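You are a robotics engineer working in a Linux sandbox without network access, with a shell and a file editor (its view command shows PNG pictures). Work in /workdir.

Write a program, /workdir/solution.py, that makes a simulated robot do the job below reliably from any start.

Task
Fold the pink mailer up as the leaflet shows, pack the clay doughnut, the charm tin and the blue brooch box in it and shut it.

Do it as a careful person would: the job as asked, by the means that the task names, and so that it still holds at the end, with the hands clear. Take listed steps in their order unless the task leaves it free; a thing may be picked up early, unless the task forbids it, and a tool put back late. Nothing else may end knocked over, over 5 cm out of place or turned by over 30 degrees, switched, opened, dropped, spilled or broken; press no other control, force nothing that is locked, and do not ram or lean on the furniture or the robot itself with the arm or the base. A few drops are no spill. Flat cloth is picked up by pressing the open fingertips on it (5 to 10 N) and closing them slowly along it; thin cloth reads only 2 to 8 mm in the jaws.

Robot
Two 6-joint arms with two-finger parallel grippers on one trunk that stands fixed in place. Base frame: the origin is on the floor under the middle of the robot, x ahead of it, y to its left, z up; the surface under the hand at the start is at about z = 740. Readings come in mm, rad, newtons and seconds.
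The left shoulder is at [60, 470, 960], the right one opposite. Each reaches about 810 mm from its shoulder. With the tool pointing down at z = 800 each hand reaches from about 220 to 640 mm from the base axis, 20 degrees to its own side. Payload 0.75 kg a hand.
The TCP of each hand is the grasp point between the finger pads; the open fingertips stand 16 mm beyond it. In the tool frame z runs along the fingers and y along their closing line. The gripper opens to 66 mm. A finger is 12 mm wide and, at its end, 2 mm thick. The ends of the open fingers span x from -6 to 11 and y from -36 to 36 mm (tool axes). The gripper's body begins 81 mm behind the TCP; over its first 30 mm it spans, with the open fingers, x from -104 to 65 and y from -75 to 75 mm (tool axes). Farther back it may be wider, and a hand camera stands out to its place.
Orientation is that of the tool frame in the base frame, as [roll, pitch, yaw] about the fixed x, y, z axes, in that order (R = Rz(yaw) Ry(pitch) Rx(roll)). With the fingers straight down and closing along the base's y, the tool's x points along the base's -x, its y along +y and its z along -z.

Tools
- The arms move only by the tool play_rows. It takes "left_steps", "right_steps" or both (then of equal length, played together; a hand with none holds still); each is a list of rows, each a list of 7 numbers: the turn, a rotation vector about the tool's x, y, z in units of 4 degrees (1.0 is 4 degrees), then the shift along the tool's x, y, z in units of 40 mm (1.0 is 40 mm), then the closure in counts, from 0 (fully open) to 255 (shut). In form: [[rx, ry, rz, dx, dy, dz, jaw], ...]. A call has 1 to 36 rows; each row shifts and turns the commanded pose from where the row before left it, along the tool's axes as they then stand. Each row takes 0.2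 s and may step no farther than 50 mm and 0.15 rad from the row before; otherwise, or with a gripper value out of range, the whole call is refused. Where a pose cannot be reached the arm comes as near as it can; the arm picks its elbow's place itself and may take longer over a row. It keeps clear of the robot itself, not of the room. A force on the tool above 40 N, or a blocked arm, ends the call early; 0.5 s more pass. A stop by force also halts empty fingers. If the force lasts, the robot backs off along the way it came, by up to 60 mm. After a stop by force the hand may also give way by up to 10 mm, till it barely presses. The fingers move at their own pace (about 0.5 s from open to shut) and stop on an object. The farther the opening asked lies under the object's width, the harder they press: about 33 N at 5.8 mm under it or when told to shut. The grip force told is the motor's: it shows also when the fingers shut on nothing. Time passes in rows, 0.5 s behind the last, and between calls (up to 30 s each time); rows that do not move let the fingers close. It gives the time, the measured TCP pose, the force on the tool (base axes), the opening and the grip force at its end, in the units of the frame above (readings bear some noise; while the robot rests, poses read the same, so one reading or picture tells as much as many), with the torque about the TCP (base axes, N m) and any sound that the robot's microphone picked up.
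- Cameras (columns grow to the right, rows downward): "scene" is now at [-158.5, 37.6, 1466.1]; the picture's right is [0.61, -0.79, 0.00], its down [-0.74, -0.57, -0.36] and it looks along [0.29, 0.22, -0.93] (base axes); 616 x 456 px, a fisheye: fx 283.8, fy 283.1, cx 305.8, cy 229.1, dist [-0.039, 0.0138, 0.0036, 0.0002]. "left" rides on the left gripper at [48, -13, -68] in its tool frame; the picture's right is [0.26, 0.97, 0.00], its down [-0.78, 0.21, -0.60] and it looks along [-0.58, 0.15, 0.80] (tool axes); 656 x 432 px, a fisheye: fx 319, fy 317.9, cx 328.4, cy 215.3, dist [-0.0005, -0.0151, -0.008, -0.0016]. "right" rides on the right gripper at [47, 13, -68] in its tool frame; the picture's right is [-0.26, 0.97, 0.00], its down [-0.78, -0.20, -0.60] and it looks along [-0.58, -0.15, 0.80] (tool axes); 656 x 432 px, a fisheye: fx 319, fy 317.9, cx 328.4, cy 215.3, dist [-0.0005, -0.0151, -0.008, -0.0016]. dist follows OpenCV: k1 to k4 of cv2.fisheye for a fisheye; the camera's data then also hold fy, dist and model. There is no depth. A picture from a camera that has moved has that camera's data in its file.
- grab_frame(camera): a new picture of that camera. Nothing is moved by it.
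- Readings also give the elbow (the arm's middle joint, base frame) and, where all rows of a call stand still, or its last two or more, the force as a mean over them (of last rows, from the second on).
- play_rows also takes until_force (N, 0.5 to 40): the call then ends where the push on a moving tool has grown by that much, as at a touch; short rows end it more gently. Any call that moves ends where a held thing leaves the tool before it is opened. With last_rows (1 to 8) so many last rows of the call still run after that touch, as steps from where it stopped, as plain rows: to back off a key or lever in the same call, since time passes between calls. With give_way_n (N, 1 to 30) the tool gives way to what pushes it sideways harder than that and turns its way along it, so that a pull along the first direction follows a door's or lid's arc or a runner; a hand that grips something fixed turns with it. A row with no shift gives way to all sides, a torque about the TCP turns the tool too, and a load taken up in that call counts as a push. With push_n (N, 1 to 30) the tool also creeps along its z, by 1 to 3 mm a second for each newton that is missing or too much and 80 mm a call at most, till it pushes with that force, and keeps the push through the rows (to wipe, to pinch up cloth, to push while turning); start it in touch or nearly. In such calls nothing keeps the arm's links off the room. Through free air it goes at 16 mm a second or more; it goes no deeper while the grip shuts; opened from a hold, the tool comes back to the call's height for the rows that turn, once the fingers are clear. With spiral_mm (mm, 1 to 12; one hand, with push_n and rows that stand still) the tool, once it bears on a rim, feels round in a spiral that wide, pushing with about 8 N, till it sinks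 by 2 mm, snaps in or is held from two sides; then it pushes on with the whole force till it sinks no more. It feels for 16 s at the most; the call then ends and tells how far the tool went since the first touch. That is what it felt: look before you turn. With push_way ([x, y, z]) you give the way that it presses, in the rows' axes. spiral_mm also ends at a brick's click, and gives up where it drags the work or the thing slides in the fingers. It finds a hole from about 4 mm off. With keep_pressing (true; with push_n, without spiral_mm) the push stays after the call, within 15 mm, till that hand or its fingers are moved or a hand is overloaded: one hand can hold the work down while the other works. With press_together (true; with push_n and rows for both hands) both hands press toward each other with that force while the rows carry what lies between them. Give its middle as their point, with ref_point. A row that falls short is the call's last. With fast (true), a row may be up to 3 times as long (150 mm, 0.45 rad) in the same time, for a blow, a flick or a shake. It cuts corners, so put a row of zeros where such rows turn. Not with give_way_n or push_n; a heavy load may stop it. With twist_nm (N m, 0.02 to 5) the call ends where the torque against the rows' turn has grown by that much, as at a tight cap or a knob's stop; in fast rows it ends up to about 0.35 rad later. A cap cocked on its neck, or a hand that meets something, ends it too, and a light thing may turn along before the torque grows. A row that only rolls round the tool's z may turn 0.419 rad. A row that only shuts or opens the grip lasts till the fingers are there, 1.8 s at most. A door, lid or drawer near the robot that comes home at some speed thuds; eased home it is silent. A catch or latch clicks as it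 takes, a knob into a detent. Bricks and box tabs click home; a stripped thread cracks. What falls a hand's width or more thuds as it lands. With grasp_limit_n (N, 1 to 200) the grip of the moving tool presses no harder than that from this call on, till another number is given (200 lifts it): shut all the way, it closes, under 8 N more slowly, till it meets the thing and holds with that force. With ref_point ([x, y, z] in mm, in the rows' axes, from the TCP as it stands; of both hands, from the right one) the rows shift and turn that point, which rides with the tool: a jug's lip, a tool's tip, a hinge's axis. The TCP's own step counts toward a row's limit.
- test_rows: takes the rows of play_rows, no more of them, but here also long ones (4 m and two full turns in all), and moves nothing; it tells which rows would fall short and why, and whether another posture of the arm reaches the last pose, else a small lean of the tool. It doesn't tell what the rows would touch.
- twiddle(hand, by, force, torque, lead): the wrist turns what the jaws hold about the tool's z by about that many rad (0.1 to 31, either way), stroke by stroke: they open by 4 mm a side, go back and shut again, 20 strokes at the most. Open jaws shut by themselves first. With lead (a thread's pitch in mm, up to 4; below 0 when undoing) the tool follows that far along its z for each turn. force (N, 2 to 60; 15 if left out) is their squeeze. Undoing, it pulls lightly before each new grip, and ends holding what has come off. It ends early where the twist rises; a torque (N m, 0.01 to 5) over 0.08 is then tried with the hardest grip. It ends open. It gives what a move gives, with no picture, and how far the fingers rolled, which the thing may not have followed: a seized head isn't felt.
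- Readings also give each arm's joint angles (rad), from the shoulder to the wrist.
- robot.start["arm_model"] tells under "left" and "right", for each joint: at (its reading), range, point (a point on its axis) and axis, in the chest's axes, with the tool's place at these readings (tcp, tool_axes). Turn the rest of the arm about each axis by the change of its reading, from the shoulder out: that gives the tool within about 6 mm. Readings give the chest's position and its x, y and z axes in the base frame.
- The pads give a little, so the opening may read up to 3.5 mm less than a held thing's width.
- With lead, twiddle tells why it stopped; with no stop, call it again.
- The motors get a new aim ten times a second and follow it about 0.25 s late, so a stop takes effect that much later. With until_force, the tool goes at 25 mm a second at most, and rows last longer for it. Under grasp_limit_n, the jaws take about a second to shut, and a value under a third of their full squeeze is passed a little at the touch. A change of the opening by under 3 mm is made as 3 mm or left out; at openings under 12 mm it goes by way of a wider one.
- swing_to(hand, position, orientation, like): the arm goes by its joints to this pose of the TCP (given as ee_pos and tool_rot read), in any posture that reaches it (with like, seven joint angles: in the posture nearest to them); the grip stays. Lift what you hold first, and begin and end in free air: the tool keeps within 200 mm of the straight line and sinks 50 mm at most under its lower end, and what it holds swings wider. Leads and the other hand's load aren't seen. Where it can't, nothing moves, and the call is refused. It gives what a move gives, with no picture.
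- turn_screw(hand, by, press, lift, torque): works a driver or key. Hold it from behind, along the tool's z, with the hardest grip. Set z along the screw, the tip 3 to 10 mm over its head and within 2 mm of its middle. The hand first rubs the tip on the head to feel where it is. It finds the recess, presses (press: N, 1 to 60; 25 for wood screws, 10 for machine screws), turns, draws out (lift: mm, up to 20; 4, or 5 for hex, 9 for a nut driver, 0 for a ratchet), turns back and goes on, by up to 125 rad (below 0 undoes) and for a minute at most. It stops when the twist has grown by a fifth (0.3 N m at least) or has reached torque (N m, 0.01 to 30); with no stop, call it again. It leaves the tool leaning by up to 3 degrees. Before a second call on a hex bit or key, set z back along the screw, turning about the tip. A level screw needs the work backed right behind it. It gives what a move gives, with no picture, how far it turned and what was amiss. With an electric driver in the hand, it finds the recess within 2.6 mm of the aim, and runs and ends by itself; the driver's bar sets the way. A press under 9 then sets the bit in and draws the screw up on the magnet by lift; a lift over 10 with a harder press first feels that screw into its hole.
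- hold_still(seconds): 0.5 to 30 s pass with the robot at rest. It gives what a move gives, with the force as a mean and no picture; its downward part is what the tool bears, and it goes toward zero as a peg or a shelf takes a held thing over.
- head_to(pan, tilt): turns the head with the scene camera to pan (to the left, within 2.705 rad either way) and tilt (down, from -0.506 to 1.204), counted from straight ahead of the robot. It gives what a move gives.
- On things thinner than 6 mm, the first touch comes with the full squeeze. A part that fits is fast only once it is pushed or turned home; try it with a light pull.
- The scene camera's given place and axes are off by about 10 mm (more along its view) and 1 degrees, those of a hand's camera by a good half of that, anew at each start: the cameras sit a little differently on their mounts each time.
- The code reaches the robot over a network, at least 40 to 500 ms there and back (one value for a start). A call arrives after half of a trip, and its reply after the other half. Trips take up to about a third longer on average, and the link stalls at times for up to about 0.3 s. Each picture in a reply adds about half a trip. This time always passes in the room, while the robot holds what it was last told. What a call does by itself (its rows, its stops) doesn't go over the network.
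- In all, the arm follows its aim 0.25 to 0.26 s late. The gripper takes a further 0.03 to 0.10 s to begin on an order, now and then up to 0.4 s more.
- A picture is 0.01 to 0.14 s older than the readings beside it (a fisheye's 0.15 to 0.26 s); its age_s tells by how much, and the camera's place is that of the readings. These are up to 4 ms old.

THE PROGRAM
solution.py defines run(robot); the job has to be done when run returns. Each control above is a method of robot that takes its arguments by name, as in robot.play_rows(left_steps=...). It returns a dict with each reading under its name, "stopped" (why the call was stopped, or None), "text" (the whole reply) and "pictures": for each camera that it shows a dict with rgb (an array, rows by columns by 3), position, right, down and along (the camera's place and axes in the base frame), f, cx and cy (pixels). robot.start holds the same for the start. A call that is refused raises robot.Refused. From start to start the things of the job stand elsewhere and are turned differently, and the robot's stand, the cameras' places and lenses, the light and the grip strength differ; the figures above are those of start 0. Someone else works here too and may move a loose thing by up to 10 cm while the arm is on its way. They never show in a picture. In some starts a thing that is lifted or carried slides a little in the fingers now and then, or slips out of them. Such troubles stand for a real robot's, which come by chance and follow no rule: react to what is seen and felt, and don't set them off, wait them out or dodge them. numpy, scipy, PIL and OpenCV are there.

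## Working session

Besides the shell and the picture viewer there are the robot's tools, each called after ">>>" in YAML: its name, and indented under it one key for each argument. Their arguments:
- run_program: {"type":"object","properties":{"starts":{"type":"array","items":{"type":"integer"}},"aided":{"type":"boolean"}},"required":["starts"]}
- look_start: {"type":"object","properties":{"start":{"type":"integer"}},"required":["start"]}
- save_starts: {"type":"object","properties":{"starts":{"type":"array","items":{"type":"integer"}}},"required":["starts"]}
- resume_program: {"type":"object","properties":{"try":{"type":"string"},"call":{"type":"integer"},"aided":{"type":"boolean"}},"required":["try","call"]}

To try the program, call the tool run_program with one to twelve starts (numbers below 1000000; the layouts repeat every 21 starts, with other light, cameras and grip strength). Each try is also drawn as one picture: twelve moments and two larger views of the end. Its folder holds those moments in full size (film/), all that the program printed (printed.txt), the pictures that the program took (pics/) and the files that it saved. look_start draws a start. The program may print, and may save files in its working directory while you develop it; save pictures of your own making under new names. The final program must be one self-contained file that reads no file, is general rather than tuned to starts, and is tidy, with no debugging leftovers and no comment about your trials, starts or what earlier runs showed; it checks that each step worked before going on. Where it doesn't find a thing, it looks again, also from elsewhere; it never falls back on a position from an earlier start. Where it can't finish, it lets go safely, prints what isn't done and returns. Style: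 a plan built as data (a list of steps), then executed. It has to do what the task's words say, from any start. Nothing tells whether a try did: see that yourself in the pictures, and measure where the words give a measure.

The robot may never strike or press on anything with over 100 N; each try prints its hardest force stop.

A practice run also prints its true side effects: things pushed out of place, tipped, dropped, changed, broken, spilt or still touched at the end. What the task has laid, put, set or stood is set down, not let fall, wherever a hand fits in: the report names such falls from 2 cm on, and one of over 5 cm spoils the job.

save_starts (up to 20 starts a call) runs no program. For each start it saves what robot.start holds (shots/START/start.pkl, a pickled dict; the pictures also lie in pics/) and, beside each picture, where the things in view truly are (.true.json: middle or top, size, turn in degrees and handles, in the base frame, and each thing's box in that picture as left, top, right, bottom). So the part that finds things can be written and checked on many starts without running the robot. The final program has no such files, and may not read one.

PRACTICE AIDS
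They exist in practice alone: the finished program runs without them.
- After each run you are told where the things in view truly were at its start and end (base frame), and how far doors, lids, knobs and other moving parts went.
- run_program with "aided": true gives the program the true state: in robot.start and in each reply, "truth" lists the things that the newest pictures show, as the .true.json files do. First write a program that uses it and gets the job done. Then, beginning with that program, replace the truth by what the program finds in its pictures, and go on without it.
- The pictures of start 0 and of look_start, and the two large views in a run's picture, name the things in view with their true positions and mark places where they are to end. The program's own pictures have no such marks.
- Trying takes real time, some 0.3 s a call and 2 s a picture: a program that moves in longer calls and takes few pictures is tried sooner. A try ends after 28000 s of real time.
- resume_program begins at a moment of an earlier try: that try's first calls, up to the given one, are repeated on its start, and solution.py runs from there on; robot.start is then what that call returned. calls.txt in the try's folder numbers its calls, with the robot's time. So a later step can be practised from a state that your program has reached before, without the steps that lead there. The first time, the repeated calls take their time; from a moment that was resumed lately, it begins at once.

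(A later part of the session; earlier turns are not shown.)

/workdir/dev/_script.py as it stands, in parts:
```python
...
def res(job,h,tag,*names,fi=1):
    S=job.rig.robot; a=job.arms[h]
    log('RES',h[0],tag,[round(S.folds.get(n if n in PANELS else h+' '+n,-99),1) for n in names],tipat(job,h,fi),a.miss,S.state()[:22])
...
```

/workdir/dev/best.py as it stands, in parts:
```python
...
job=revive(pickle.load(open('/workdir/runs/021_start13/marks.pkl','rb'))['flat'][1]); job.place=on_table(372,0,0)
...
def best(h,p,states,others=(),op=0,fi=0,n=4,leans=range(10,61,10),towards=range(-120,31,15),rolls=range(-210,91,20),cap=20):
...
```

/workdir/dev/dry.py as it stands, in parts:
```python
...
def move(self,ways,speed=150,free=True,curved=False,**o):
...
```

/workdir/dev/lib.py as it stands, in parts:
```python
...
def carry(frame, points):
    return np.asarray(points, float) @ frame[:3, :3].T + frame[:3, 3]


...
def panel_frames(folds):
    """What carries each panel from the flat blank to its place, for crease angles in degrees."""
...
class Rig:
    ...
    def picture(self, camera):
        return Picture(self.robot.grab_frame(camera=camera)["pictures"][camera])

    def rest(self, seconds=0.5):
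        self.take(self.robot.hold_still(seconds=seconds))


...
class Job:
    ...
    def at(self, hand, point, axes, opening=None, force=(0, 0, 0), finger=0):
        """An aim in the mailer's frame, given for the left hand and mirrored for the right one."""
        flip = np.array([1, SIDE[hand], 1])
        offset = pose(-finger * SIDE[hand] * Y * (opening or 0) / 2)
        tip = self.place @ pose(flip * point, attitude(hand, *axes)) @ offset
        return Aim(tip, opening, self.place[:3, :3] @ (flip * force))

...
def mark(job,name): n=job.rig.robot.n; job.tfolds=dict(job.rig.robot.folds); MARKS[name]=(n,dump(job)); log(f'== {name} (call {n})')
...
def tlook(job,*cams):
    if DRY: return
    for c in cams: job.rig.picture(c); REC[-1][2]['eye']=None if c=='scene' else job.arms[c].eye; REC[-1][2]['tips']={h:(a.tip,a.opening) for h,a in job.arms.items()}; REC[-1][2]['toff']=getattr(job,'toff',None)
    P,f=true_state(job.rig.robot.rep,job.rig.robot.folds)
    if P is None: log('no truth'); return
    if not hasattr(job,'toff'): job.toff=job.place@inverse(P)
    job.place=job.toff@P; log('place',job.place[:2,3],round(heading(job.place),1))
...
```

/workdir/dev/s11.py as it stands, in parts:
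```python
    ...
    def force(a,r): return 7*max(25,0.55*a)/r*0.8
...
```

```bash
cd /workdir; cat dev/dbg.py build.py r.sh dev/s1.py dev/h1.py dev/h2.py dev/h3.py dev/h4.py dev/s19.py dev/pic.py; python3 dev/pic.py runs/036_start13 /tmp/o.png 2 1.0 228 238 239
```

```text
# ---- development harness
import pickle, time, base64, zlib, traceback
np.set_printoptions(precision=1, suppress=True, linewidth=220)
LOG=[]; REC=[]
def log(*a): LOG.append(' '.join(str(x) for x in a))
TN={'front wall':'front','back wall':'back','lid':'lid','tuck flap':'tuck'}
for _h in ('left','right'):
    for _a,_b in (('front ear','front ear'),('back ear','back ear'),('lid wing','wing'),('outer wall','outer'),('wall top','top'),('inner wall','inner')): TN[_h+' '+_a]=_h+' '+_b
def short(n): return n.replace('left ','L').replace('right ','R').replace('front ear','fe').replace('back ear','be').replace('outer','o').replace('inner','i').replace('top','t').replace('wing','w')
def fmt(f,lim=0.6): return ' '.join(f'{short(k)}={f[k]:.0f}' for k in CREASES if k in f and abs(f[k])>lim)
class Spy:
    def __init__(s,robot): s.r=robot; s.start=robot.start; s.Refused=robot.Refused; s.n=0; s.job=None; s.folds={}; s.now={}; s.things={}; s.t=0; s.see(robot.start)
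    def see(s,rep):
        s.now={}
        for t in rep.get('truth') or []:
            if 'now' in t: s.now[TN[t['name'][12:]]]=t['now']
            else: s.things[t['name']]=t
        s.folds.update(s.now)
    def state(s):
        m=s.things.get('pink mailer')
        return (f"M{[int(v) for v in m['centre']]}a{m['yaw']+90:.0f}"+(f"t{m['tilt']}" if m['tilt'] else '')+' '+fmt(s.now)) if m else ''
    def __getattr__(s,name):
        def call(**kw):
            rep=getattr(s.r,name)(**kw); s.n+=1; s.see(rep); s.t=rep.get('t',s.t); s.name=name; s.kw=kw; s.rep=rep
            REC.append((s.n,name,kw,rep)); return rep
        return call
_take=Rig.take
def take(self,reply):
    try: _take(self,reply)
    except Trouble as e: log('STOP',self.robot.n,e); raise
    s=self.robot; o=f'{s.n} t{s.t:.0f}'; B=inverse(s.job.place) if s.job is not None and getattr(s.job,'place',None) is not None else np.eye(4)
    for h,a in self.arms.items():
        if h+'_steps' in s.kw: o+=f" {h[0].upper()}{(B@a.tip)[:3,3]} miss{a.miss} F{a.force.round().astype(int)} w{a.opening:.1f}"
    extra=[l[:220] for l in reply['text'].split('\n') if not l.startswith(('t:','left_','right_','chest','head p','left joints','right joints','truth','stop'))]
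    log(o,s.state(),*extra,reply['stopped'] or ''); return reply
Rig.take=take
def dump(job):
    r=job.rig.robot; job.rig.robot=None; b=pickle.dumps(plain(job)); job.rig.robot=r; return b
def plain(o):
    if isinstance(o,Picture): return None
    if isinstance(o,dict): return {k:plain(v) for k,v in o.items()}
    if type(o) in (list,tuple): return type(o)(plain(v) for v in o)
    if type(o).__name__ in globals() and hasattr(o,'__dict__'): return {'__cls':type(o).__name__,**plain(o.__dict__)}
    return o
def unplain(o):
    if isinstance(o,dict):
        d={k:unplain(v) for k,v in o.items() if k!='__cls'}
        if '__cls' not in o: return d
        x=object.__new__(globals()[o['__cls']]); x.__dict__.update(d); return x
    if type(o) in (list,tuple): return type(o)(unplain(v) for v in o)
    return o
def revive(b):
    job=unplain(pickle.loads(b)); job.arms=job.rig.arms
    for a in job.arms.values(): a.__dict__.setdefault('bow',1)
    if getattr(job,'survey',None): job.survey.arms=job.arms
    return job
MARKS={}
def mark(job,name): n=job.rig.robot.n; job.tfolds=dict(job.rig.robot.folds); MARKS[name]=(n,dump(job)); log(f'== {name} (call {n})')
def run(robot):
    spy=Spy(robot); t0=time.time()
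    if STATE:
        spy.n,b=pickle.loads(zlib.decompress(base64.b64decode(STATE))); job=revive(b); job.rig.robot=spy; spy.folds={**getattr(job,'tfolds',{}),**spy.folds}
        for k,v in Job(spy).__dict__.items() if 'left' in robot.start.get('pictures',{}) and 'right' in robot.start['pictures'] else (): job.__dict__.setdefault(k,v)
    else: job=Job(spy)
    spy.job=job
    try: script(job)
    except Exception: log(traceback.format_exc())
    mark(job,'end'); log('real',round(time.time()-t0),'cpu',round(time.process_time()))
    open('log.txt','w').write('\n'.join(LOG)+'\n'); pickle.dump(MARKS,open('marks.pkl','wb'))
    for n,name,kw,rep in REC:
        for p in rep.get('pictures',{}).values(): p['rgb']=cv2.imencode('.png',np.asarray(p['rgb']))[1]
    pickle.dump(REC,open('rec.pkl','wb'))
DRY=False
def touching(*a,**k): pass
CEN={'floor':(0,0),'front':(-83,0),'back':(83,0),'lid':(164.5,0),'tuck':(242.3,0)}
for _h,_s in SIDE.items():
    for _n,(_x,_y) in {'wing':(165.6,96.3),'back ear':(81.7,109.6),'front ear':(-81.7,109.6),'outer':(0,115),'top':(0,144.8),'inner':(0,174.2)}.items(): CEN[_h+' '+_n]=(_x,_s*_y)
def true_state(rep,folds=None):
    T={('floor' if t['name']=='pink mailer' else TN.get(t['name'][12:])):t for t in rep.get('truth') or [] if t['name'].startswith('pink')}; T.pop(None,None)
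    f=dict(folds or {}); f.update({n:t['now'] for n,t in T.items() if 'now' in t}); F=panel_frames(f)
    ok=lambda n: n=='floor' or (n in T and ok(PANELS[n][0]))
    N=[n for n in T if ok(n)]
    if len(N)<3: return None,f
    a=np.array([carry(F[n],(*CEN[n],1.5))[:2] for n in N]); b=np.array([T[n]['centre'][:2] for n in N])
    ac,bc=a-a.mean(0),b-b.mean(0); t=np.arctan2((ac[:,0]*bc[:,1]-ac[:,1]*bc[:,0]).sum(),(ac*bc).sum())
    return on_table(*(b.mean(0)-turn(Z*t)[:2,:2]@a.mean(0)),np.degrees(t)),f
def tlook(job,*cams):
    if DRY: return
    for c in cams: job.rig.picture(c); REC[-1][2]['eye']=None if c=='scene' else job.arms[c].eye; REC[-1][2]['tips']={h:(a.tip,a.opening) for h,a in job.arms.items()}; REC[-1][2]['toff']=getattr(job,'toff',None)
    P,f=true_state(job.rig.robot.rep,job.rig.robot.folds)
    if P is None: log('no truth'); return
    if not hasattr(job,'toff'): job.toff=job.place@inverse(P)
    job.place=job.toff@P; log('place',job.place[:2,3],round(heading(job.place),1))
"""build.py script.py [run_dir mark]: dev solution = src/*.py + harness + script (optionally resuming from a mark)."""
import sys,glob,pickle,base64,zlib
s=''.join(open(f).read() for f in sorted(glob.glob('/workdir/src/*.py'))); st=None
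if len(sys.argv)>2:
    m=pickle.load(open(sys.argv[2]+'/marks.pkl','rb'))[sys.argv[3]]; st=base64.b64encode(zlib.compress(pickle.dumps(m))).decode(); print('resume at call',m[0])
lib=s+open('/workdir/dev/dbg.py').read()
open('/workdir/dev/lib.py','w').write(lib+'STATE=None\n')
import re
def src(f): return re.sub(r'^#include (\S+)',lambda m:src('/workdir/dev/'+m[1]),open(f).read(),flags=re.M)
open('/workdir/dev/_script.py','w').write(src(sys.argv[1]))
open('/workdir/solution.py','w').write(lib+f'STATE={st!r}\n'+src(sys.argv[1]))
compile(open('/workdir/solution.py').read(),'s','exec')
#!/bin/bash
# r.sh [n]: RES lines of the latest run(s)
n=${1:-$(ls /workdir/runs | tail -1 | cut -c1-3)}
for d in /workdir/runs/${n}*; do echo $d; grep -hE "^RES|Trouble:|Error|^==|^STOP|click|sound" $d/log.txt | sed -E 's/^RES //; s/ +/ /g; s/\[ /[/g; s/(M\[[^ ]* [^ ]* [^ ]*).*/\1/' | cut -c1-170; done
def slide(job,goal,spots):
    rig=job.rig; start=job.place
    ps=[on_table(*(start[:2,3]+t*(goal-start)[:2,3]),heading(start)+t*(heading(goal)-heading(start))) for t in np.linspace(0,1.1,7)]
    ax={h:easiest(h,[carry(p,(*spots[h],3)) for p in ps[::3]]) for h in SIDE}; log(ax)
    def A(h,place,z,f=(0,0,0)): return Aim(pose(carry(place,(*spots[h],z+3*sin(ax[h][0]))),attitude(h,*ax[h])),0,f)
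    rig.move({h:A(h,start,90) for h in SIDE},200,curved=True)
    rig.move({h:A(h,start,18) for h in SIDE})
    rig.move({h:[A(h,start,4),A(h,start,4,(0,0,-4))] for h in SIDE},30,False)
    def drag(h,a,b): return 2.0*unit(carry(b,(*spots[h],0))-carry(a,(*spots[h],0)))-4*Z
    rig.move({h:[A(h,b,4,drag(h,a,b)) for a,b in zip(ps,ps[1:])] for h in SIDE},50,False)
    rig.move({h:[A(h,ps[-1],4),A(h,ps[-1],50)] for h in SIDE},50)
    job.place=goal
def setup(job,goal=on_table(372,0,0)):
    rig=job.rig
    job.park(); job.find_blank(); log(job.place[:3,3],heading(job.place))
    for h in SIDE:
        for p,a in (((20,70,190),(0,0,-60)),((0,80,110),(25,-100,-150)),((60,60,110),(25,-130,-20)),((30,90,90),(30,-10,-90))):
            y=np.clip(job.place[1,3]*SIDE[h]+p[1],30,400)*SIDE[h]
            rig.move({h:Aim(pose((max(job.place[0,3],300)+p[0],y,TABLE+p[2]),attitude(h,*a)),OPEN)},200,curved=True)
            log(job.sight(h),job.arms[h].calibration,job.place[:3,3],heading(job.place))
        rig.move({h:Aim(pose((300,(400 if h=='left' else 100)*SIDE[h],930),attitude(h,0,0,-60)))},200,curved=True)
    job.survey.add_fingers(); job.place=job.survey.places[-1]
    def view(p,a):
        rig.move({h:Aim(pose((p[0],p[1]*SIDE[h],TABLE+p[2]),attitude(h,*a)),OPEN) for h in SIDE},200,curved=True)
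        log(job.sight(*SIDE),job.place[:3,3],heading(job.place),job.survey.solve())
    for k in range(3):
        slide(job,goal,{'left':(30,120),'right':(30,-150)})
        job.survey.places.append(job.place); view((370,150,150),(10,-90,-90))
        if np.linalg.norm((job.place-goal)[:2,3])<10 and abs(heading(job.place)-heading(goal))<4: break
    view((350,150,70),(45,-95,0))
    rig.move({'left':job.at('left',(30,150,100),(35,-80,-60))},curved=True); rig.swing('left',job.at('left',(30,150,100),(35,-80,-60)).tip,-1); rig.move({'left':job.at('left',(30,130,80),(45,-100,-80))}); log(job.sight('left'),job.survey.solve())
    rig.swing('left',job.at('left',(30,150,100),(35,-80,-60)).tip,1)
    for h in SIDE: log('cal',job.arms[h].calibration)
    rig.picture('scene'); rig.rest()
    mark(job,'flat')
#include s1.py
def res(job,h,tag,*names,fi=1):
    S=job.rig.robot; a=job.arms[h]
    log('RES',h[0],tag,[round(S.folds.get(n if n in PANELS else h+' '+n,-99),1) for n in names],tipat(job,h,fi),a.miss,S.state()[:22])
def tipat(job,h,fi=1):
    a=job.arms[h]; return (inverse(job.place)@a.tip@pose(Y*a.aim.opening/2*SIDE[h]*fi))[:3,3]*(1,SIDE[h],1)
def hold(job,o,p,ao=(45,-100,-100),F=14,op=60):
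    rig=job.rig
    rig.move({o:job.at(o,(*p,80),ao,op)},curved=True); rig.move({o:job.at(o,(*p,25),ao,op)})
    rig.move({o:[job.at(o,(*p,7),ao),job.at(o,(*p,7),ao,force=(0,0,-F))]},25,False)
def AA(job,h,x0,roll=0):
    return lambda y,z,f=(0,0,0),lean=14,x=x0,op=66: job.at(h,(x,y,z),(lean,-90,roll),op,f,1 if roll==0 else -1)
def touch(job,h,A,e,push,far=True):
    rig=job.rig
    if far: rig.move({h:A(e+8,60)},curved=True)
    rig.move({h:A(e+8,12)}); rig.settle(h,tolerance=2.5)
    rig.move({h:[A(e+5,0),A(e+5,0,(0,0,-1.5))]},25,False)
    rig.move({h:[A(e,0,(0,-1,-1)),A(e,0,(0,-push,-0.5))]},12,False)
#include h1.py
def pick(job,h,x0,c,r,top,N,wait=1,tries=3,need=8):
    rig=job.rig; A=AA(job,h,x0); e=c+r
    for k in range(tries):
        rig.move({h:A(e+12,50)},curved=k==0); rig.move({h:A(e+7,12)}); tlook(job,h); rig.move({h:A(e+6,9)}); rig.settle(h,tolerance=2.5)
        rig.move({h:[A(e+5,0),A(e+5,0,(0,0,-1))]+[A(e,z,(0,-3.5,0)) for z in np.linspace(0,2.4,7)]},20,False)
        _,y0,z0=tipat(job,h) if not DRY else (0,e,1)
        def E(z,p=3.5,lean=14,r=r,c=y0-r):
            a=np.degrees(np.arcsin(z/r)); return A(c+r*cos(a),1.3+z,(0,-p*cos(a),-p*sin(a)+min(z/20,1)),lean)
        rig.move({h:[E(1.6),E(2.2)]+[E(z) for z in np.linspace(0,top,2+int(top/5))[1:]]},30,False); res(job,h,f'top{top} y0 {y0:.1f} z0 {z0:.1f}',*N)
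        rig.rest(wait)
        rig.move({h:[E(z) for z in np.linspace(top,6,2+int((top-6)/5))[1:]]+[E(6,1.5),E(6,0),A(y0+9,7)]},30,False); res(job,h,'   out',*N)
        rig.move({h:[A(y0+6,0,lean=18),A(y0+5,0,(0,0,-1),18)]+[A(y0-1,z,(0,-3.5,0),18) for z in np.linspace(0,2.4,7)]},20,False); res(job,h,'   in',*N)
        rig.move({h:[E(4,3,25,r-2),E(8,3,35,r-4),E(10,2,48,r-7),E(10,1,58,r-10)]},40,False); res(job,h,'   UP',*N)
        if DRY or sum(job.rig.robot.folds[h+' '+n] for n in N)>need: return
        rig.move({h:A(e+12,14,lean=40)})
    raise Trouble('pick')
def rehold(job,o,p,ao,F,z=25):
    rig=job.rig; a=job.arms[o].aim
    rig.move({o:[Aim(a.tip),Aim(pose((z+5)*Z)@a.tip),job.at(o,(*p,z+7),ao)]},120)
    rig.move({o:[job.at(o,(*p,7),ao),job.at(o,(*p,7),ao,force=(0,0,-F))]},40,False)
def under_wall(job,h,s,N,hp,ao,F):
    rig=job.rig; o=OTHER[h]; A=AA(job,h,s*80)
    rehold(job,o,(s*40,120),ao,12); tlook(job,h)
    f=(0,-2,0)
    rig.move({h:[A(122,7,f,58,s*85),A(104,7,f,58,s*96),A(90,7,f,58,s*103),A(70,7,f,58,s*104),A(70,7,(0,-0.5,0),58,s*104)]},40,False); res(job,h,'F1 low',*N,o+' outer')
    rehold(job,o,hp,ao,F,35); res(job,h,'held',*N); tlook(job,h,o)
#include h2.py
def raise_wall(job,s,top,hp,ao,F=20,f0={},most=None):
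    rig=job.rig; h,o='left','right'; w='front' if s<0 else 'back'; N=(w,w+' ear','lid'); A=AA(job,h,s*80)
    pick(job,h,s*80,85,52.7,28,(w+' ear',))
    under_wall(job,h,s,N,hp,ao,F)
    def W(a,k=1,r=48,y=70):
        f=k*np.interp(a,(0,12,30,55,80,105,155),(0,6,6,4,4,7,12)); p=min(a*1.2,30) if s>0 else min(a,20)
        d=1.5+np.interp(a-p,(0,30,70,90,110,150),(0,4.5,8,8,5,3))
        return job.at(h,(s*(56.5+r*cos(a)+d*sin(a)),y,1.5+r*sin(a)-(d if a>90 else 1.5)*cos(a)),(58,-90,0,-s*p),66,(-s*f*sin(a),0,f*cos(a)),1)
    def H(a): return Aim(job.arms[o].aim.tip,force=(-0.5*W(a).force[0],0,-F))
    for a in np.linspace(20,top,3):
        rig.move({h:[W(a-8),W(a)],o:[H(a-8),H(a)]},40,False); res(job,h,f'wall {a:.0f}',*N)
    touching(job,o,{w:a,**f0},a); touching(job,h,{w:a,w:a,**f0},a)
    rig.rest(4); res(job,h,'+4',*N)
    rig.move({h:[W(top*0.75,0.5),W(top*0.25,0)],o:H(0)},60,False)
    rig.move({h:A(150,top/5+3,lean=58,x=s*100)})
    rig.move({h:A(170,80,lean=30,x=s*60)}); res(job,h,'rest',*N)
    tlook(job,'left')
def set_wall(job,s,most,a0=None,f0={}):
    rig=job.rig; h='left'; w='front' if s<0 else 'back'; N=(w,w+' ear','lid','wing')
    if not DRY: a0=rig.robot.folds.get(w,a0)
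    lo=70 if s<0 else 50
    def G(a,op=0,V=0,r=46,y=73,lean=52,fi=0):
        return job.at(h,(s*(56.5+r*cos(a)),y,1.5+r*sin(a)),(lean,-90,-90,s*(90-np.clip(a,lo,133))),op,(0,0,-V),fi)
    rig.move({h:G(a0+6,36,y=150,r=105)},curved=True); tlook(job,h)
    if not DRY: a0=rig.robot.folds.get(w,a0)
    rig.move({h:G(a0+6,36,y=150,r=105)}); rig.move({h:G(a0+6,36)},80); touching(job,h,{w:a0,**f0},'in'); rig.settle(h,tolerance=2); res(job,h,'around',*N)
    a1=max(a0,lo-4); rig.move({h:[G(a1,20),G(a1),G(a1),G(a1)]},40,False); res(job,h,'grip',*N); tlook(job,h)
    V=lambda a:np.interp(a,(a1,90,135),(3,7,11))
    for a in np.linspace(a1,most,4)[1:]:
        rig.move({h:[G(b,0,V(b)) for b in (a-16,a-8,a)]},40,False); res(job,h,f'twist {a:.0f}',*N)
    touching(job,h,{w:a,**f0},a); rig.rest(10); res(job,h,'+10',*N)
    rig.move({h:[G(a,0,v) for a,v in ((120,6),(105,3),(90,1),(79,0))]},40,False); res(job,h,'back',*N)
    rig.move({h:[G(79,36),G(79,36),G(79,36,y=150,r=105)]},100,False); res(job,h,'rest',*N)
    tlook(job,'left','scene')
#include h3.py
def walls(job,twist=True):
    rig=job.rig; h,o='left','right'; ao=(40,-35,-90); tlook(job,'scene')
    hold(job,o,(-5,-20),ao,op=0,F=16)
    raise_wall(job,1,92,(-5,-30),ao,22)
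    mark(job,'back'); ao=(30,-95,-70); rehold(job,o,(4,-10),ao,16,40); touching(job,o,{'back':57})
    raise_wall(job,-1,88,(4,-25),ao,24,{'back':57})
    rig.move({o:[Aim(job.arms[o].aim.tip),job.at(o,(0,0,70),ao),job.at(o,(-15,220,130),ao)]}); mark(job,'raised')
def twists(job):
    rig=job.rig; h,o='left','right'
    T=job.at(h,(0,190,140),(45,-80,-90)); rig.move({h:T},curved=True); rig.swing(h,T.tip,-1); tlook(job,h,o)
    set_wall(job,-1,135,55,{'back':55}); rig.move({h:job.at(h,(0,200,120),(52,-90,-90))})
    set_wall(job,1,135,55,{'front':80})
    T=job.at(h,(-10,210,140),(45,-80,-90)); rig.move({h:T},curved=True); rig.swing(h,T.tip,1); tlook(job,'left','right'); mark(job,'walls')
def cur(job,f0): return f0 if DRY else {**f0,**job.rig.robot.folds}
HOLD=(20,-65,90)
def hold_in(job,o,p=(-10,12),F=18,ao=HOLD):
    rig=job.rig; rig.move({o:job.at(o,(-30,150,110),ao,0)},curved=True); tlook(job,o)
    rig.move({o:[job.at(o,(p[0]-8,p[1]+25,85),ao),job.at(o,(*p,22),ao)]})
    rig.move({o:[job.at(o,(*p,6),ao),job.at(o,(*p,6),ao,force=(0,0,-F))]},40,False)
def let_go(job,o,ao=HOLD):
    job.rig.move({o:[Aim(job.arms[o].aim.tip),job.at(o,(-18,45,85),ao),job.at(o,(-30,190,120),ao)]})
def fold_ear(job,h,s,f0,most=145):
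    rig=job.rig; w='front' if s<0 else 'back'; n=f'left {w} ear'; N=(w,w+' ear'); ax=(52,-80,0)
    def E(e,z,k=1,off=5,rho=38,a=80):
        F=panel_frames({w:a,n:e})[n]; p=carry(F,(s*(56.5+z-5),85+rho,-off)); return job.at(h,(p[0],p[1],z),ax,0,(F[:3,2]*2-2*Z)*k)
    rig.move({h:job.at(h,(s*70,175,80),ax,0)},curved=True); tlook(job,h)
    rig.move({h:[E(0,40,0,24,80),E(0,36,0,22)]},100); touching(job,h,f0,'by')
    for e in np.linspace(0,most,4)[1:]:
        rig.move({h:[E(e-d,np.interp(e-d,(60,most),(36,24))) for d in (36,24,12,0)]},50,False); res(job,h,f'ear {e:.0f}',*N)
    touching(job,h,{**f0,h+n[4:]:e},e); tlook(job,h); rig.rest(6); res(job,h,'+6',*N)
    rig.move({h:[E(128,21,.7),E(110,17,.4),E(92,14,0)]},50,False); res(job,h,'back',*N)
    rig.move({h:[E(80,14,0),E(60,14,0,8),job.at(h,(s*20,150,70),ax)]},80,False); res(job,h,'rest',*N)
def lift_side(job,h,f0):
    rig=job.rig; N=('outer','top','inner','front ear','back ear'); A=AA(job,h,-8)
    pick(job,h,-8,145,55,16,N[:3],need=3)
    def C(a,k=1,r=100): return A(88.3+r*cos(a)+2*sin(a),1.5+r*sin(a),k*2.6*np.array([0,-sin(a),cos(a)]),58)
    for a in (30,60,88):
        rig.move({h:[C(a-20),C(a-10),C(a)]},50,False); res(job,h,f'side {a}',*N)
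    touching(job,h,{**f0,h+' outer':a},a); rig.rest(4); tlook(job,h)
    rig.move({h:[C(75,.6),C(60,.2),C(45,0),C(35,0),C(35,0,135)]},80,False); res(job,h,'rest',*N)
def roll_side(job,h,f0):
    rig=job.rig; N=('outer','top','inner','front ear','back ear','front','back')
    def U(o,p,rho=36):
        F=panel_frames({'left outer':o,'left top':p/2,'left inner':p/2})['left inner']; return carry(F,(-6,148.2+rho,-1)),F[:3,2]
    def R(o,p,lean,op,f=0,dz=0):
        u,n=U(o,p); return job.at(h,u+dz*Z,(lean,-90,0,-20*np.clip((56-lean)/40,0,1)),op,f*n if np.isscalar(f) else f,-1)
    rig.move({h:job.at(h,(-6,200,75),(50,-90,0),66,finger=-1)}); tlook(job,h)
    for a in ((40,0,50,66,0),(65,0,52,66,1),(90,0,54,66,2),(92,22,54,66,4),(92,45,52,66,4.5),(92,68,42,62,5),(90,90,28,52,(0,0,-5)),(90,112,14,44,(0,0,-5)),(90,135,4,37,(0,0,-6))):
        rig.move({h:R(*a)},40,False); res(job,h,f'roll {a[0]} {a[1]} w{job.arms[h].opening:.0f}',*N,fi=-1)
    def S(lean,z=27,w=10,op=0,V=8): return job.at(h,(-6,89.8-w/2+(55-z)*sin(max(-lean-5,0))/2,z),(lean,-90,0,-20),op,(0,0,-V))
    tag=lambda t: f'{t} w{job.arms[h].opening:.1f} F{job.arms[h].force.round()}'
    for k in range(10):
        w=job.arms[h].opening if k else 22
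        rig.move({h:[S(2,w=w)]+[S(2,w=w if k else 12)]*5},40,False); res(job,h,tag('shut'),*N)
        if job.arms[h].opening<13: break
    return S
def nudge_wall(job,h,s,f0):
    rig=job.rig; w='front' if s<0 else 'back'; ax=(52,-90,0,20 if s>0 else -5)
    A=lambda x,y=74,z=38,f=0: job.at(h,(s*x,y,z),ax,0,(-s*f,0,0))
    rig.move({h:[A(82,150,70),A(82)]}); rig.move({h:[A(68),A(63,f=1.2)]},30,False); res(job,h,'nudge',w,w+' ear'); touching(job,h,{**f0,w:90})
    rig.move({h:A(80)},30,False); rig.move({h:A(82,150,70)}); res(job,h,'nudged',w,w+' ear')
#include h4.py
def script(job):
    f={'front':80,'back':80,'left front ear':90,'left back ear':90}; h='left'; o='right'; rig=job.rig
    N=('left outer','left top','left inner','left front ear','left back ear','front','back')
    S=roll_side(job,'left',f); f.update({h+' outer':90,h+' top':60,h+' inner':120})
    tag=lambda t: f'{t} w{job.arms[h].opening:.1f}'
    let_go(job,o); rig.move({h:S(4,V=10)},40,False); mark(job,'pinched')
    ax=(35,-80,-90)
    rig.move({o:job.at(o,(-15,120,110),ax,66)},curved=True); rig.move({o:job.at(o,(-8,20,45),ax,60)}); touching(job,o,f); rig.rest(); rig.picture(o); res(job,h,tag('look'),*N)
    rig.move({o:job.at(o,(-15,120,110),ax,66)})
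    for op in (12,15,18,15,12,0):
        rig.move({h:[S(4,V=12,op=op)]*8},40,False); res(job,h,tag(f'op {op}'),*N)
    rig.move({o:job.at(o,(-8,20,45),ax,60)}); rig.rest(); rig.picture(o); rig.picture(h)
"""pic.py rundir out cols scale call...: montage of recorded pictures"""
import sys,pickle,cv2,numpy as np
R={r[0]:r for r in pickle.load(open(sys.argv[1]+'/rec.pkl','rb'))}; cols,sc=int(sys.argv[3]),float(sys.argv[4]); ims=[]
if len(sys.argv)==5: print([(n,r[2]['camera'][0]) for n,r in R.items() if r[1]=='grab_frame']); sys.exit()
for n in sys.argv[5:]:
    for c,p in R[int(n)][3]['pictures'].items():
        im=cv2.imdecode(p['rgb'],1)[...,::-1]
        if c!='scene': im=im[::-1,::-1]
        im=cv2.resize(im,(int(656*sc),int(432*sc)),interpolation=cv2.INTER_AREA if sc<1 else cv2.INTER_CUBIC); cv2.putText(im,n+c,(3,14),0,0.5,(0,255,255),1); ims.append(im)
while len(ims)%cols: ims.append(ims[0]*0)
cv2.imwrite(sys.argv[2],np.vstack([np.hstack(ims[i:i+cols]) for i in range(0,len(ims),cols)]))
```

View /tmp/o.png

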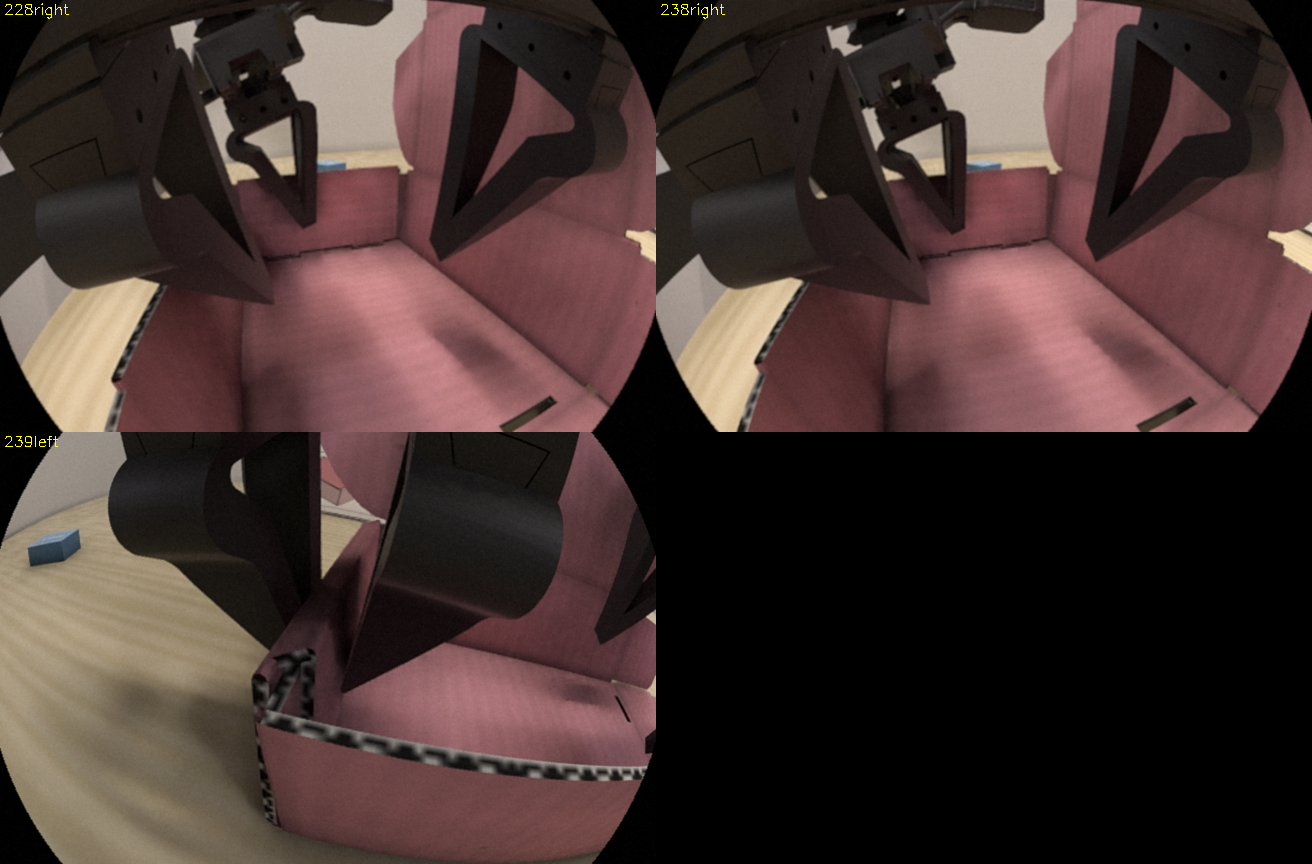

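```bash
cd /workdir; python3 - <<'E'
import cv2,numpy as np
im=cv2.imread('/tmp/o.png')
a=cv2.resize(im[160:290,230:430],None,fx=4,fy=4,interpolation=cv2.INTER_CUBIC)
b=cv2.resize(im[620:750,230:360],None,fx=4,fy=4,interpolation=cv2.INTER_CUBIC)
cv2.imwrite('/tmp/z.png',np.hstack([a,b]))
E
tail -32 runs/036_start13/log.txt | cut -c1-260
```

```text
219 t401 L[-7.3 70.  46.8] miss[-4.3 -0.2 -3.2] F[ 0  1 -1] w52.4 M[383, -8, 741]a-1 front=82 back=78 Lfe=104 Lw=1 Lo=92 Lt=67 Li=23 Rfe=-1 Rbe=-1 
RES l roll 90 90 w52 [92.2, 67.3, 23.4, 104.1, 88.1, 81.5, 78.4] [-10.   47.1  58.8] [-4.3 -0.2 -3.2] M[383, -8, 741]a-1 fro
220 t402 L[-8.3 70.1 38. ] miss[-4.2  0.6 -4.2] F[-2  4  4] w44.5 M[383, -8, 741]a-1 front=81 back=79 Lfe=97 Lw=1 Lo=91 Lt=62 Li=57 Rfe=-1 Rbe=-1 
RES l roll 90 112 w44 [91.3, 62.2, 57.3, 97.4, 88.1, 81.4, 78.7] [-10.   48.7  43. ] [-4.2  0.6 -4.2] M[383, -8, 741]a-1 fro
221 t404 L[-10.   73.1  28. ] miss[-4.5  0.1 -4.1] F[-3  4  3] w35.4 M[383, -8, 741]a-1 front=81 back=79 Lfe=91 Lw=1 Lo=89 Lt=62 Li=81 Rfe=-1 Rbe=-1 
RES l roll 90 135 w35 [89.3, 61.5, 80.9, 90.8, 88.1, 81.4, 78.9] [-10.5  54.7  29.2] [-4.5  0.1 -4.1] M[383, -8, 741]a-1 fro
222 t405 L[-8.9 84.2 25.6] miss[-2.9  0.4 -1.4] F[ 3 -7  2] w8.2 M[383, -8, 741]a-1 front=82 back=80 Lfe=90 Lw=1 Lo=90 Lt=62 Li=118 Rfe=-1 Rbe=-1 
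RES l shut w8.2 F[ 3. -7.  2.] [90.3, 61.5, 118.1, 89.7, 88.1, 81.6, 80.4] [-8.9 84.2 25.6] [-2.9  0.4 -1.4] M[383, -8, 741]a-1 fro
223 t408 R[ -29.3 -190.5  119.1] miss[ 0.6 -0.5 -0.9] F[ 5  3 -3] w0.0 M[383, -8, 743]a-1t1 front=82 back=82 Lfe=90 Lw=1 Lo=90 Lt=61 Li=118 Rfe=-1 
224 t409 L[-9.2 86.3 25.6] miss[-3.2  1.6 -1.4] F[ 4 -8  4] w8.2 M[383, -7, 746]a-1t3 front=82 back=82 Lfe=90 Lw=1 Lo=90 Lt=62 Li=118 Rfe=-1 
== pinched (call 224)
225 t415 R[ -14.9 -120.6  108.8] miss[ 0.1 -0.6 -1.2] F[-3 -4  2] w66.0 M[382, -7, 746]a-2t3 front=82 back=82 Lfe=90 Lw=1 Lo=90 Lt=62 Li=118 Rfe=-1 
226 t416 R[-11.  -20.2  44.2] miss[-3.  -0.1 -0.8] F[-4 -5  3] w59.8 M[382, -7, 746]a-2t3 front=82 back=82 Lfe=90 Lw=1 Lo=90 Lt=62 Li=118 Rfe=-1 Rbe=-1 
227 t418 M[382, -6, 746]a-2t3 front=82 back=82 Lfe=90 Lw=1 Lo=90 Lt=62 Li=118 Rfe=-1 Rbe=-1 
RES l look w8.2 [90.4, 61.8, 117.9, 89.9, 89.9, 82.0, 82.0] [-9.2 87.3 25.6] [-3.2  2.5 -1.4] M[382, -6, 746]a-2t3 f
229 t419 R[ -13.8 -119.8  111.2] miss[1.2 0.1 1.2] F[ 5  4 -4] w66.0 M[381, -6, 746]a-2t3 front=82 back=82 Lfe=90 Lbe=90 Lw=1 Lo=90 Lt=62 Li=118 Rfe=-1 
230 t422 L[-10.9  89.5  23.9] miss[-4.8  4.8 -3.1] F[ 2 -2  3] w10.2 M[381, -3, 742]a-2 front=82 back=82 Lfe=90 Lbe=90 Lw=1 Lo=90 Lt=58 Li=119 Rfe=-1 Rbe=-1 
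RES l op 12 w10.2 [90.4, 58.3, 119.1, 89.9, 89.9, 82.0, 82.0] [-10.8  95.5  23.6] [-4.8  4.8 -3.1] M[381, -3, 742]a-2 fro
231 t424 L[-11.7  91.1  22.4] miss[-5.5  6.4 -4.6] F[ 1 -2  2] w13.9 M[380, 0, 742]a-2 front=82 back=82 Lfe=90 Lbe=90 Lw=1 Lo=90 Lt=56 Li=116 Rfe=-1 
RES l op 15 w13.9 [89.9, 56.0, 116.2, 89.5, 89.5, 82.0, 81.9] [-11.5  98.6  22. ] [-5.5  6.4 -4.6] M[380, 0, 742]a-2 fron
232 t426 L[-11.2  91.5  22.4] miss[-5.1  6.7 -4.6] F[0 2 1] w18.0 M[380, 3, 741]a-2 front=82 back=82 Lfe=89 Lbe=89 Lw=1 Lo=89 Lt=54 Li=112 Rfe=-1 
RES l op 18 w18.0 [89.4, 54.5, 111.6, 89.4, 89.4, 81.9, 81.9] [-11.1 100.4  22. ] [-5.1  6.7 -4.6] M[380, 3, 741]a-2 fron
233 t429 L[-12.   91.4  22. ] miss[-5.9  6.7 -5. ] F[-1  1  3] w13.3 M[380, 1, 742]a-2 front=82 back=82 Lfe=90 Lbe=90 Lw=1 Lo=90 Lt=56 Li=117 Rfe=-1 
RES l op 15 w13.3 [90.0, 56.0, 116.9, 89.6, 89.6, 81.9, 81.8] [-11.9  98.9  21.5] [-5.9  6.7 -5. ] M[380, 1, 742]a-2 fron
234 t431 L[-12.   91.4  21.7] miss[-5.9  6.7 -5.3] F[0 1 3] w10.9 M[380, 0, 742]a-2 front=82 back=82 Lfe=90 Lbe=90 Lw=1 Lo=90 Lt=57 Li=119 Rfe=-1 
RES l op 12 w10.9 [90.4, 57.2, 119.2, 89.9, 89.9, 81.9, 81.8] [-11.9  97.3  21.3] [-5.9  6.7 -5.3] M[380, 0, 742]a-2 fron
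235 t434 L[-11.9  91.6  21.6] miss[-5.8  6.8 -5.4] F[-1  2  2] w8.2 M[380, -2, 746]a-2t3 front=82 back=82 Lfe=90 Lbe=90 Lw=1 Lo=90 Lt=60 Li=120 Rfe=-1 
RES l op 0 w8.2 [90.5, 59.5, 120.0, 89.9, 89.9, 82.0, 81.9] [-11.9  91.6  21.6] [-5.8  6.8 -5.4] M[380, -2, 746]a-2t3 f
236 t435 R[ -8.7 -19.8  44.7] miss[-0.7  0.2 -0.3] F[-4 -4  2] w59.8 M[380, -2, 746]a-2t3 front=82 back=82 Lfe=90 Lbe=90 Lo=90 Lt=60 Li=120 Rfe=-1 Rbe=-1 
237 t436 M[380, -2, 746]a-2t3 front=82 back=82 Lfe=90 Lbe=90 Lo=90 Lt=60 Li=120 Rfe=-1 Rbe=-1 
== end (call 239)
real 78 cpu 1
```

View /tmp/z.png

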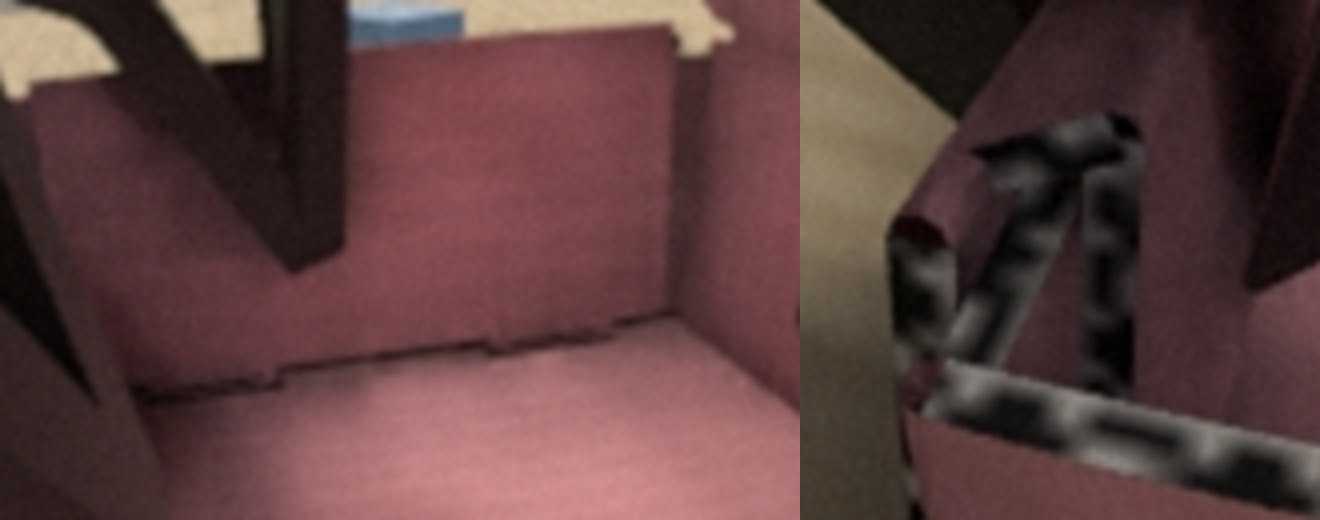

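```bash
cd /workdir; cat dev/best.py dev/dry.py dev/q7.py
```

```text
import sys; sys.path.insert(0,'/workdir/dev')
from dry import *
job=revive(pickle.load(open('/workdir/runs/021_start13/marks.pkl','rb'))['flat'][1]); job.place=on_table(372,0,0)
def cloud(states,skip=('floor',)):
    out=[]
    for f in states:
        F=panel_frames(f); out+=[carry(job.place@F[n],g[::2]) for n,g in GRID.items() if n not in skip]
    c=np.concatenate(out); return c[c[:,2]>TABLE+4]
def best(h,p,states,others=(),op=0,fi=0,n=4,leans=range(10,61,10),towards=range(-120,31,15),rolls=range(-210,91,20),cap=20):
    c=cloud(states); R=[]
    for l in leans:
        for t in towards:
            for r in rolls:
                a=job.at(h,p,(l,t,r),op,finger=fi); le=leeway(h,a.tip)
                if le<8: continue
                tab=pts(a)[geo(op)[0][:,2]<-30,2].min()-TABLE-3
                d=sdf(a,c).min()-1.5
                if min(d,tab)<0: continue
                o=min([apart(a,b) for b in others]+[99])
                R.append((min(d,tab,le-5,o-5,cap)+0.02*min(le,60),(l,t,r),round(d),round(le),round(o),round(tab)))
    print(h,p,*[r[1:] for r in sorted(R,reverse=True)[:n]])
"""dry.py script rundir mark [-v]: run a script without robot, printing tight clearances."""
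import sys; sys.path.insert(0,'/workdir/dev')
import lib; from lib import *
from scipy.spatial import ConvexHull
from functools import lru_cache
@lru_cache(None)
def geo(o): return hand_points(o),[np.unique(ConvexHull(p).equations.round(6),axis=0) for p in hand_parts(o)]
NAMES=['rail','block','eye','wrist','tip+','tip-','fin+','fin-']
def sdf(aim,pts):
    p=carry(inverse(aim.tip@pose(-TIP)),pts); return np.array([(p@e[:,:3].T+e[:,3]).max(1).min() for e in geo(round(aim.opening))[1]])
def pts(aim): return carry(aim.tip@pose(-TIP),geo(round(aim.opening))[0])
def apart(a,b): return min(sdf(a,pts(b)).min(),sdf(b,pts(a)).min())
GRID={}
for n,(*_,o) in PANELS.items():
    g=np.stack(np.meshgrid(np.arange(-110,270,5.),np.arange(-200,201,5.)),-1).reshape(-1,2); g=np.r_[g[within(o,g)],RIMS[n][0][:,:2],o]; GRID[n]=np.c_[g,np.full(len(g),1.5)]
def panels(job,aim,folds,lim=4):
    F=panel_frames(folds); out=[]
    for n,g in GRID.items():
        d=sdf(aim,carry(job.place@F[n],g))-1.5
        out+=[f'{short(n)}/{NAMES[k]}:{v:.0f}' for k,v in enumerate(d) if v<lim]
    return ' '.join(out)
def move(self,ways,speed=150,free=True,curved=False,**o):
    ways={h:[self.arms[h].aim]+(w if isinstance(w,list) else [w]) for h,w in ways.items()}; W={}
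    def low(k,v): W[k]=min(W.get(k,1e9),v)
    for i in range(1,max(map(len,ways.values()))):
        legs={}
        for h,w in ways.items():
            a,b=w[min(i,len(w))-1],w[min(i,len(w)-1)]; b.opening=a.opening if b.opening is None else b.opening
            legs[h]=(Arm.curve if curved else Arm.leg)(self.arms[h],a,b)
        n=int(max(max(l/12,a/0.15) for _,l,a in legs.values()))+1
        for t in np.arange(1,n+1)/n:
            for h,l in legs.items():
                a=self.arms[h].aim=l[0](t); self.arms[h].motors=self.arms[h].motors_for(a.tip); self.arms[h].opening=a.opening; low(h[0]+'lee',leeway(h,a.tip,self.arms[h].bow))
                p=pts(a); low(h[0]+'tab',p[geo(round(a.opening))[0][:,2]<-30,2].min()-TABLE)
            low('hands',apart(*[a.aim for a in self.arms.values()])-10)
    f=sys._getframe(1); t={k:round(v) for k,v in W.items() if v<10 or '-v' in sys.argv}
    if t: print(f'{f.f_code.co_name}:{f.f_lineno}',t)
def swing(self,h,tip,bow=None):
    a=self.arms[h]; a.bow=bow or a.bow; a.aim=Aim(tip,a.aim.opening); a.motors=a.motors_for(tip); print('swing',h,np.degrees(a.motors).round())
class Fake:
    n=0; t=0; Refused=KeyError
    def __init__(s): s.folds={k:0 for k in CREASES}; s.things={}; s.now={}
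    def state(s): return ''
if __name__=='__main__':
    Rig.move=move; Rig.swing=swing; Rig.settle=Rig.rest=Rig.picture=lambda *a,**k:None; Job.sight=Job.look=lambda *a,**k:True
    job=revive(pickle.load(open(sys.argv[2]+'/marks.pkl','rb'))[sys.argv[3]][1]); job.rig.robot=Fake()
    G=vars(lib); G.update(DRY=True,mark=lambda *a:None,touching=lambda job,h,folds,tag='':print('  ',tag,h[0],panels(job,job.arms[h].aim,folds)))
    exec(compile(open(sys.argv[1]).read(),sys.argv[1],'exec'),G); G['script'](job)
from best import *
for s in (-1,1):
  w='front' if s<0 else 'back'; f0={'back':52} if s<0 else {'front':88}; r=46
  G=job.at('left',(s*(56.5+r*cos(135)),73,1.5+r*sin(135)),(52,-90,-90,-s*43),14); R=[]
  As=(154,136,115,95,80); cs=[cloud([{**f0,w:a}],('floor',w)) for a in As]
  for l in (20,30,40,50):
   for t in (-120,-105,-90,-75):
    for ro in (-180,-135,-90,-45,0,45,90):
     for p in ((0,) if s<0 else (15,25,35,45)):
      for y in (45,65):
        A=[job.at('right',(s*(56.5+r*cos(a)+3*sin(a)),y,4+r*sin(a)-3*cos(a)),(l,t,ro,p*np.clip((136-a)/56,0,1)),0) for a in As]
        le=min(leeway('right',a.tip) for a in A)
        if le<10: continue
        d=[round(sdf(a,c)[[0,1,2,3,6,7]].min()-1.5) for a,c in zip(A,cs)]
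        R.append((min(*d,le-5,apart(A[1],G)-5,20),(l,t,ro,p,y),d,round(le),round(apart(A[1],G))))
  print(s,*[r[1:] for r in sorted(R,reverse=True)[:5]],sep='\n')
```

```bash
cd /workdir/dev; cat > q8.py <<'E'
from best import *
f={'front':82,'back':82,'left front ear':90,'left back ear':90}
for pitch,x0 in ((-20,-8),(-20,-20)):
  G=job.at('left',(x0,85,27),(2,-90,0,pitch),9)
  for x in (30,42,-45):
    best('right',(x,-82,59),[f],[G],leans=range(20,71,10),towards=range(-135,-30,15),rolls=range(-180,91,45))
E
python3 q8.py
```

```text
right (30, -82, 59) ((70, -45, -180), 2, 33, -10, 5) ((40, -60, 90), 2, 33, -12, 75) ((30, -60, -180), 2, 59, -13, 85) ((40, -60, -90), 2, 36, -13, 73)
right (42, -82, 59) ((60, -45, -180), 3, 41, -12, 31) ((60, -45, -45), 3, 39, -14, 41) ((30, -45, -180), 1, 49, -15, 85) ((50, -45, 90), 3, 21, -18, 57)
right (-45, -82, 59) ((70, -105, -90), 3, 73, -7, 21) ((60, -45, -90), 1, 10, -6, 43) ((60, -75, -45), 3, 37, -8, 39) ((60, -75, 45), 3, 36, -9, 36)
right (30, -82, 59) ((70, -45, -180), 2, 33, -9, 5) ((60, -45, 90), 1, 44, -12, 31) ((60, -45, -180), 3, 34, -12, 31) ((40, -60, 90), 2, 33, -12, 75)
right (42, -82, 59) ((60, -45, -180), 3, 41, -12, 31) ((60, -45, -45), 3, 39, -12, 41) ((30, -45, -180), 1, 49, -15, 85) ((40, -45, -90), 4, 49, -16, 73)
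right (-45, -82, 59) ((70, -105, -90), 3, 73, -7, 21) ((60, -45, 45), 3, 18, -7, 39) ((60, -105, -90), 4, 92, -8, 38) ((50, -120, -135), 2, 62, -9, 55)
```

```bash
cd /workdir; cat > dev/s20.py <<'E'
#include h4.py
def script(job):
    f={'front':80,'back':80,'left front ear':90,'left back ear':90}; h='left'; o='right'; rig=job.rig
    N=('outer','top','inner','front ear','back ear','front','back')
    tag=lambda t: f'{t} w{job.arms[h].opening:.1f} F{job.arms[h].force.round()}'
    def U(o,p,rho=36):
        F=panel_frames({'left outer':o,'left top':min(p*.7,90),'left inner':p-min(p*.7,90)})['left inner']; return carry(F,(-6,148.2+rho,-1)),F[:3,2]
    def R(o,p,lean,op,f=0,dz=0):
        u,n=U(o,p); return job.at(h,u+dz*Z,(lean,-90,0,-20*np.clip((56-lean)/40,0,1)),op,f*n if np.isscalar(f) else f,-1)
    rig.move({h:job.at(h,(-6,200,75),(50,-90,0),66,finger=-1)}); tlook(job,h)
    rig.move({h:[R(*a) for a in ((40,0,50,66,0),(65,0,52,66,1),(90,0,54,66,2),(92,22,54,66,4),(92,45,50,66,4.5),(92,68,35,62,5))]},40,False)
    for a in ((90,90,10,54,(0,0,-5)),(90,90,-6,54,(0,0,-5),2),(90,90,-6,33,(0,0,-5),2),(90,90,0,33,(0,0,-12)),(90,90,0,33,(0,0,-20),-1),(90,90,0,33,(0,0,-28),-2)):
        rig.move({h:R(*a)},40,False); res(job,h,tag(f'roll {a[1]} {a[4][2]}'),*N)
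    rig.rest(4); res(job,h,tag('+4'),*N); rig.picture(h); mark(job,'pressed')
    for a in ((90,90,-6,33,(0,0,-5),2),(90,90,-6,54,(0,0,-5),2),(90,112,4,46,(0,0,-5)),(90,135,4,37,(0,0,-6))):
        rig.move({h:R(*a)},40,False); res(job,h,tag(f'roll {a[1]}'),*N)
    def S(lean,z=27,w=10,op=0,V=8): return job.at(h,(-6,89.8-w/2,z),(lean,-90,0,-20),op,(0,0,-V))
    for k in range(5):
        w=job.arms[h].opening if k else 22
        rig.move({h:[S(2,w=w)]+[S(2,w=w if k else 12)]*5},40,False); res(job,h,tag('shut'),*N)
        if job.arms[h].opening<13: break
    mark(job,'pinched')
    rig.move({h:[S(2,op=22,V=0)]*5},40,False); res(job,h,tag('open'),*N)
E
python3 build.py dev/s20.py runs/034_start13 lifted; python3 dev/dry.py dev/_script.py runs/034_start13 lifted
```

```text
resume at call 210
script:190 {'hands': 1}
script:190 {'hands': 3}
script:190 {'hands': 4}
script:190 {'hands': 3}
script:190 {'hands': 2}
script:193 {'hands': 3}
script:193 {'hands': 1}
script:193 {'hands': 3}
script:193 {'hands': 6}
script:197 {'hands': 7}
```

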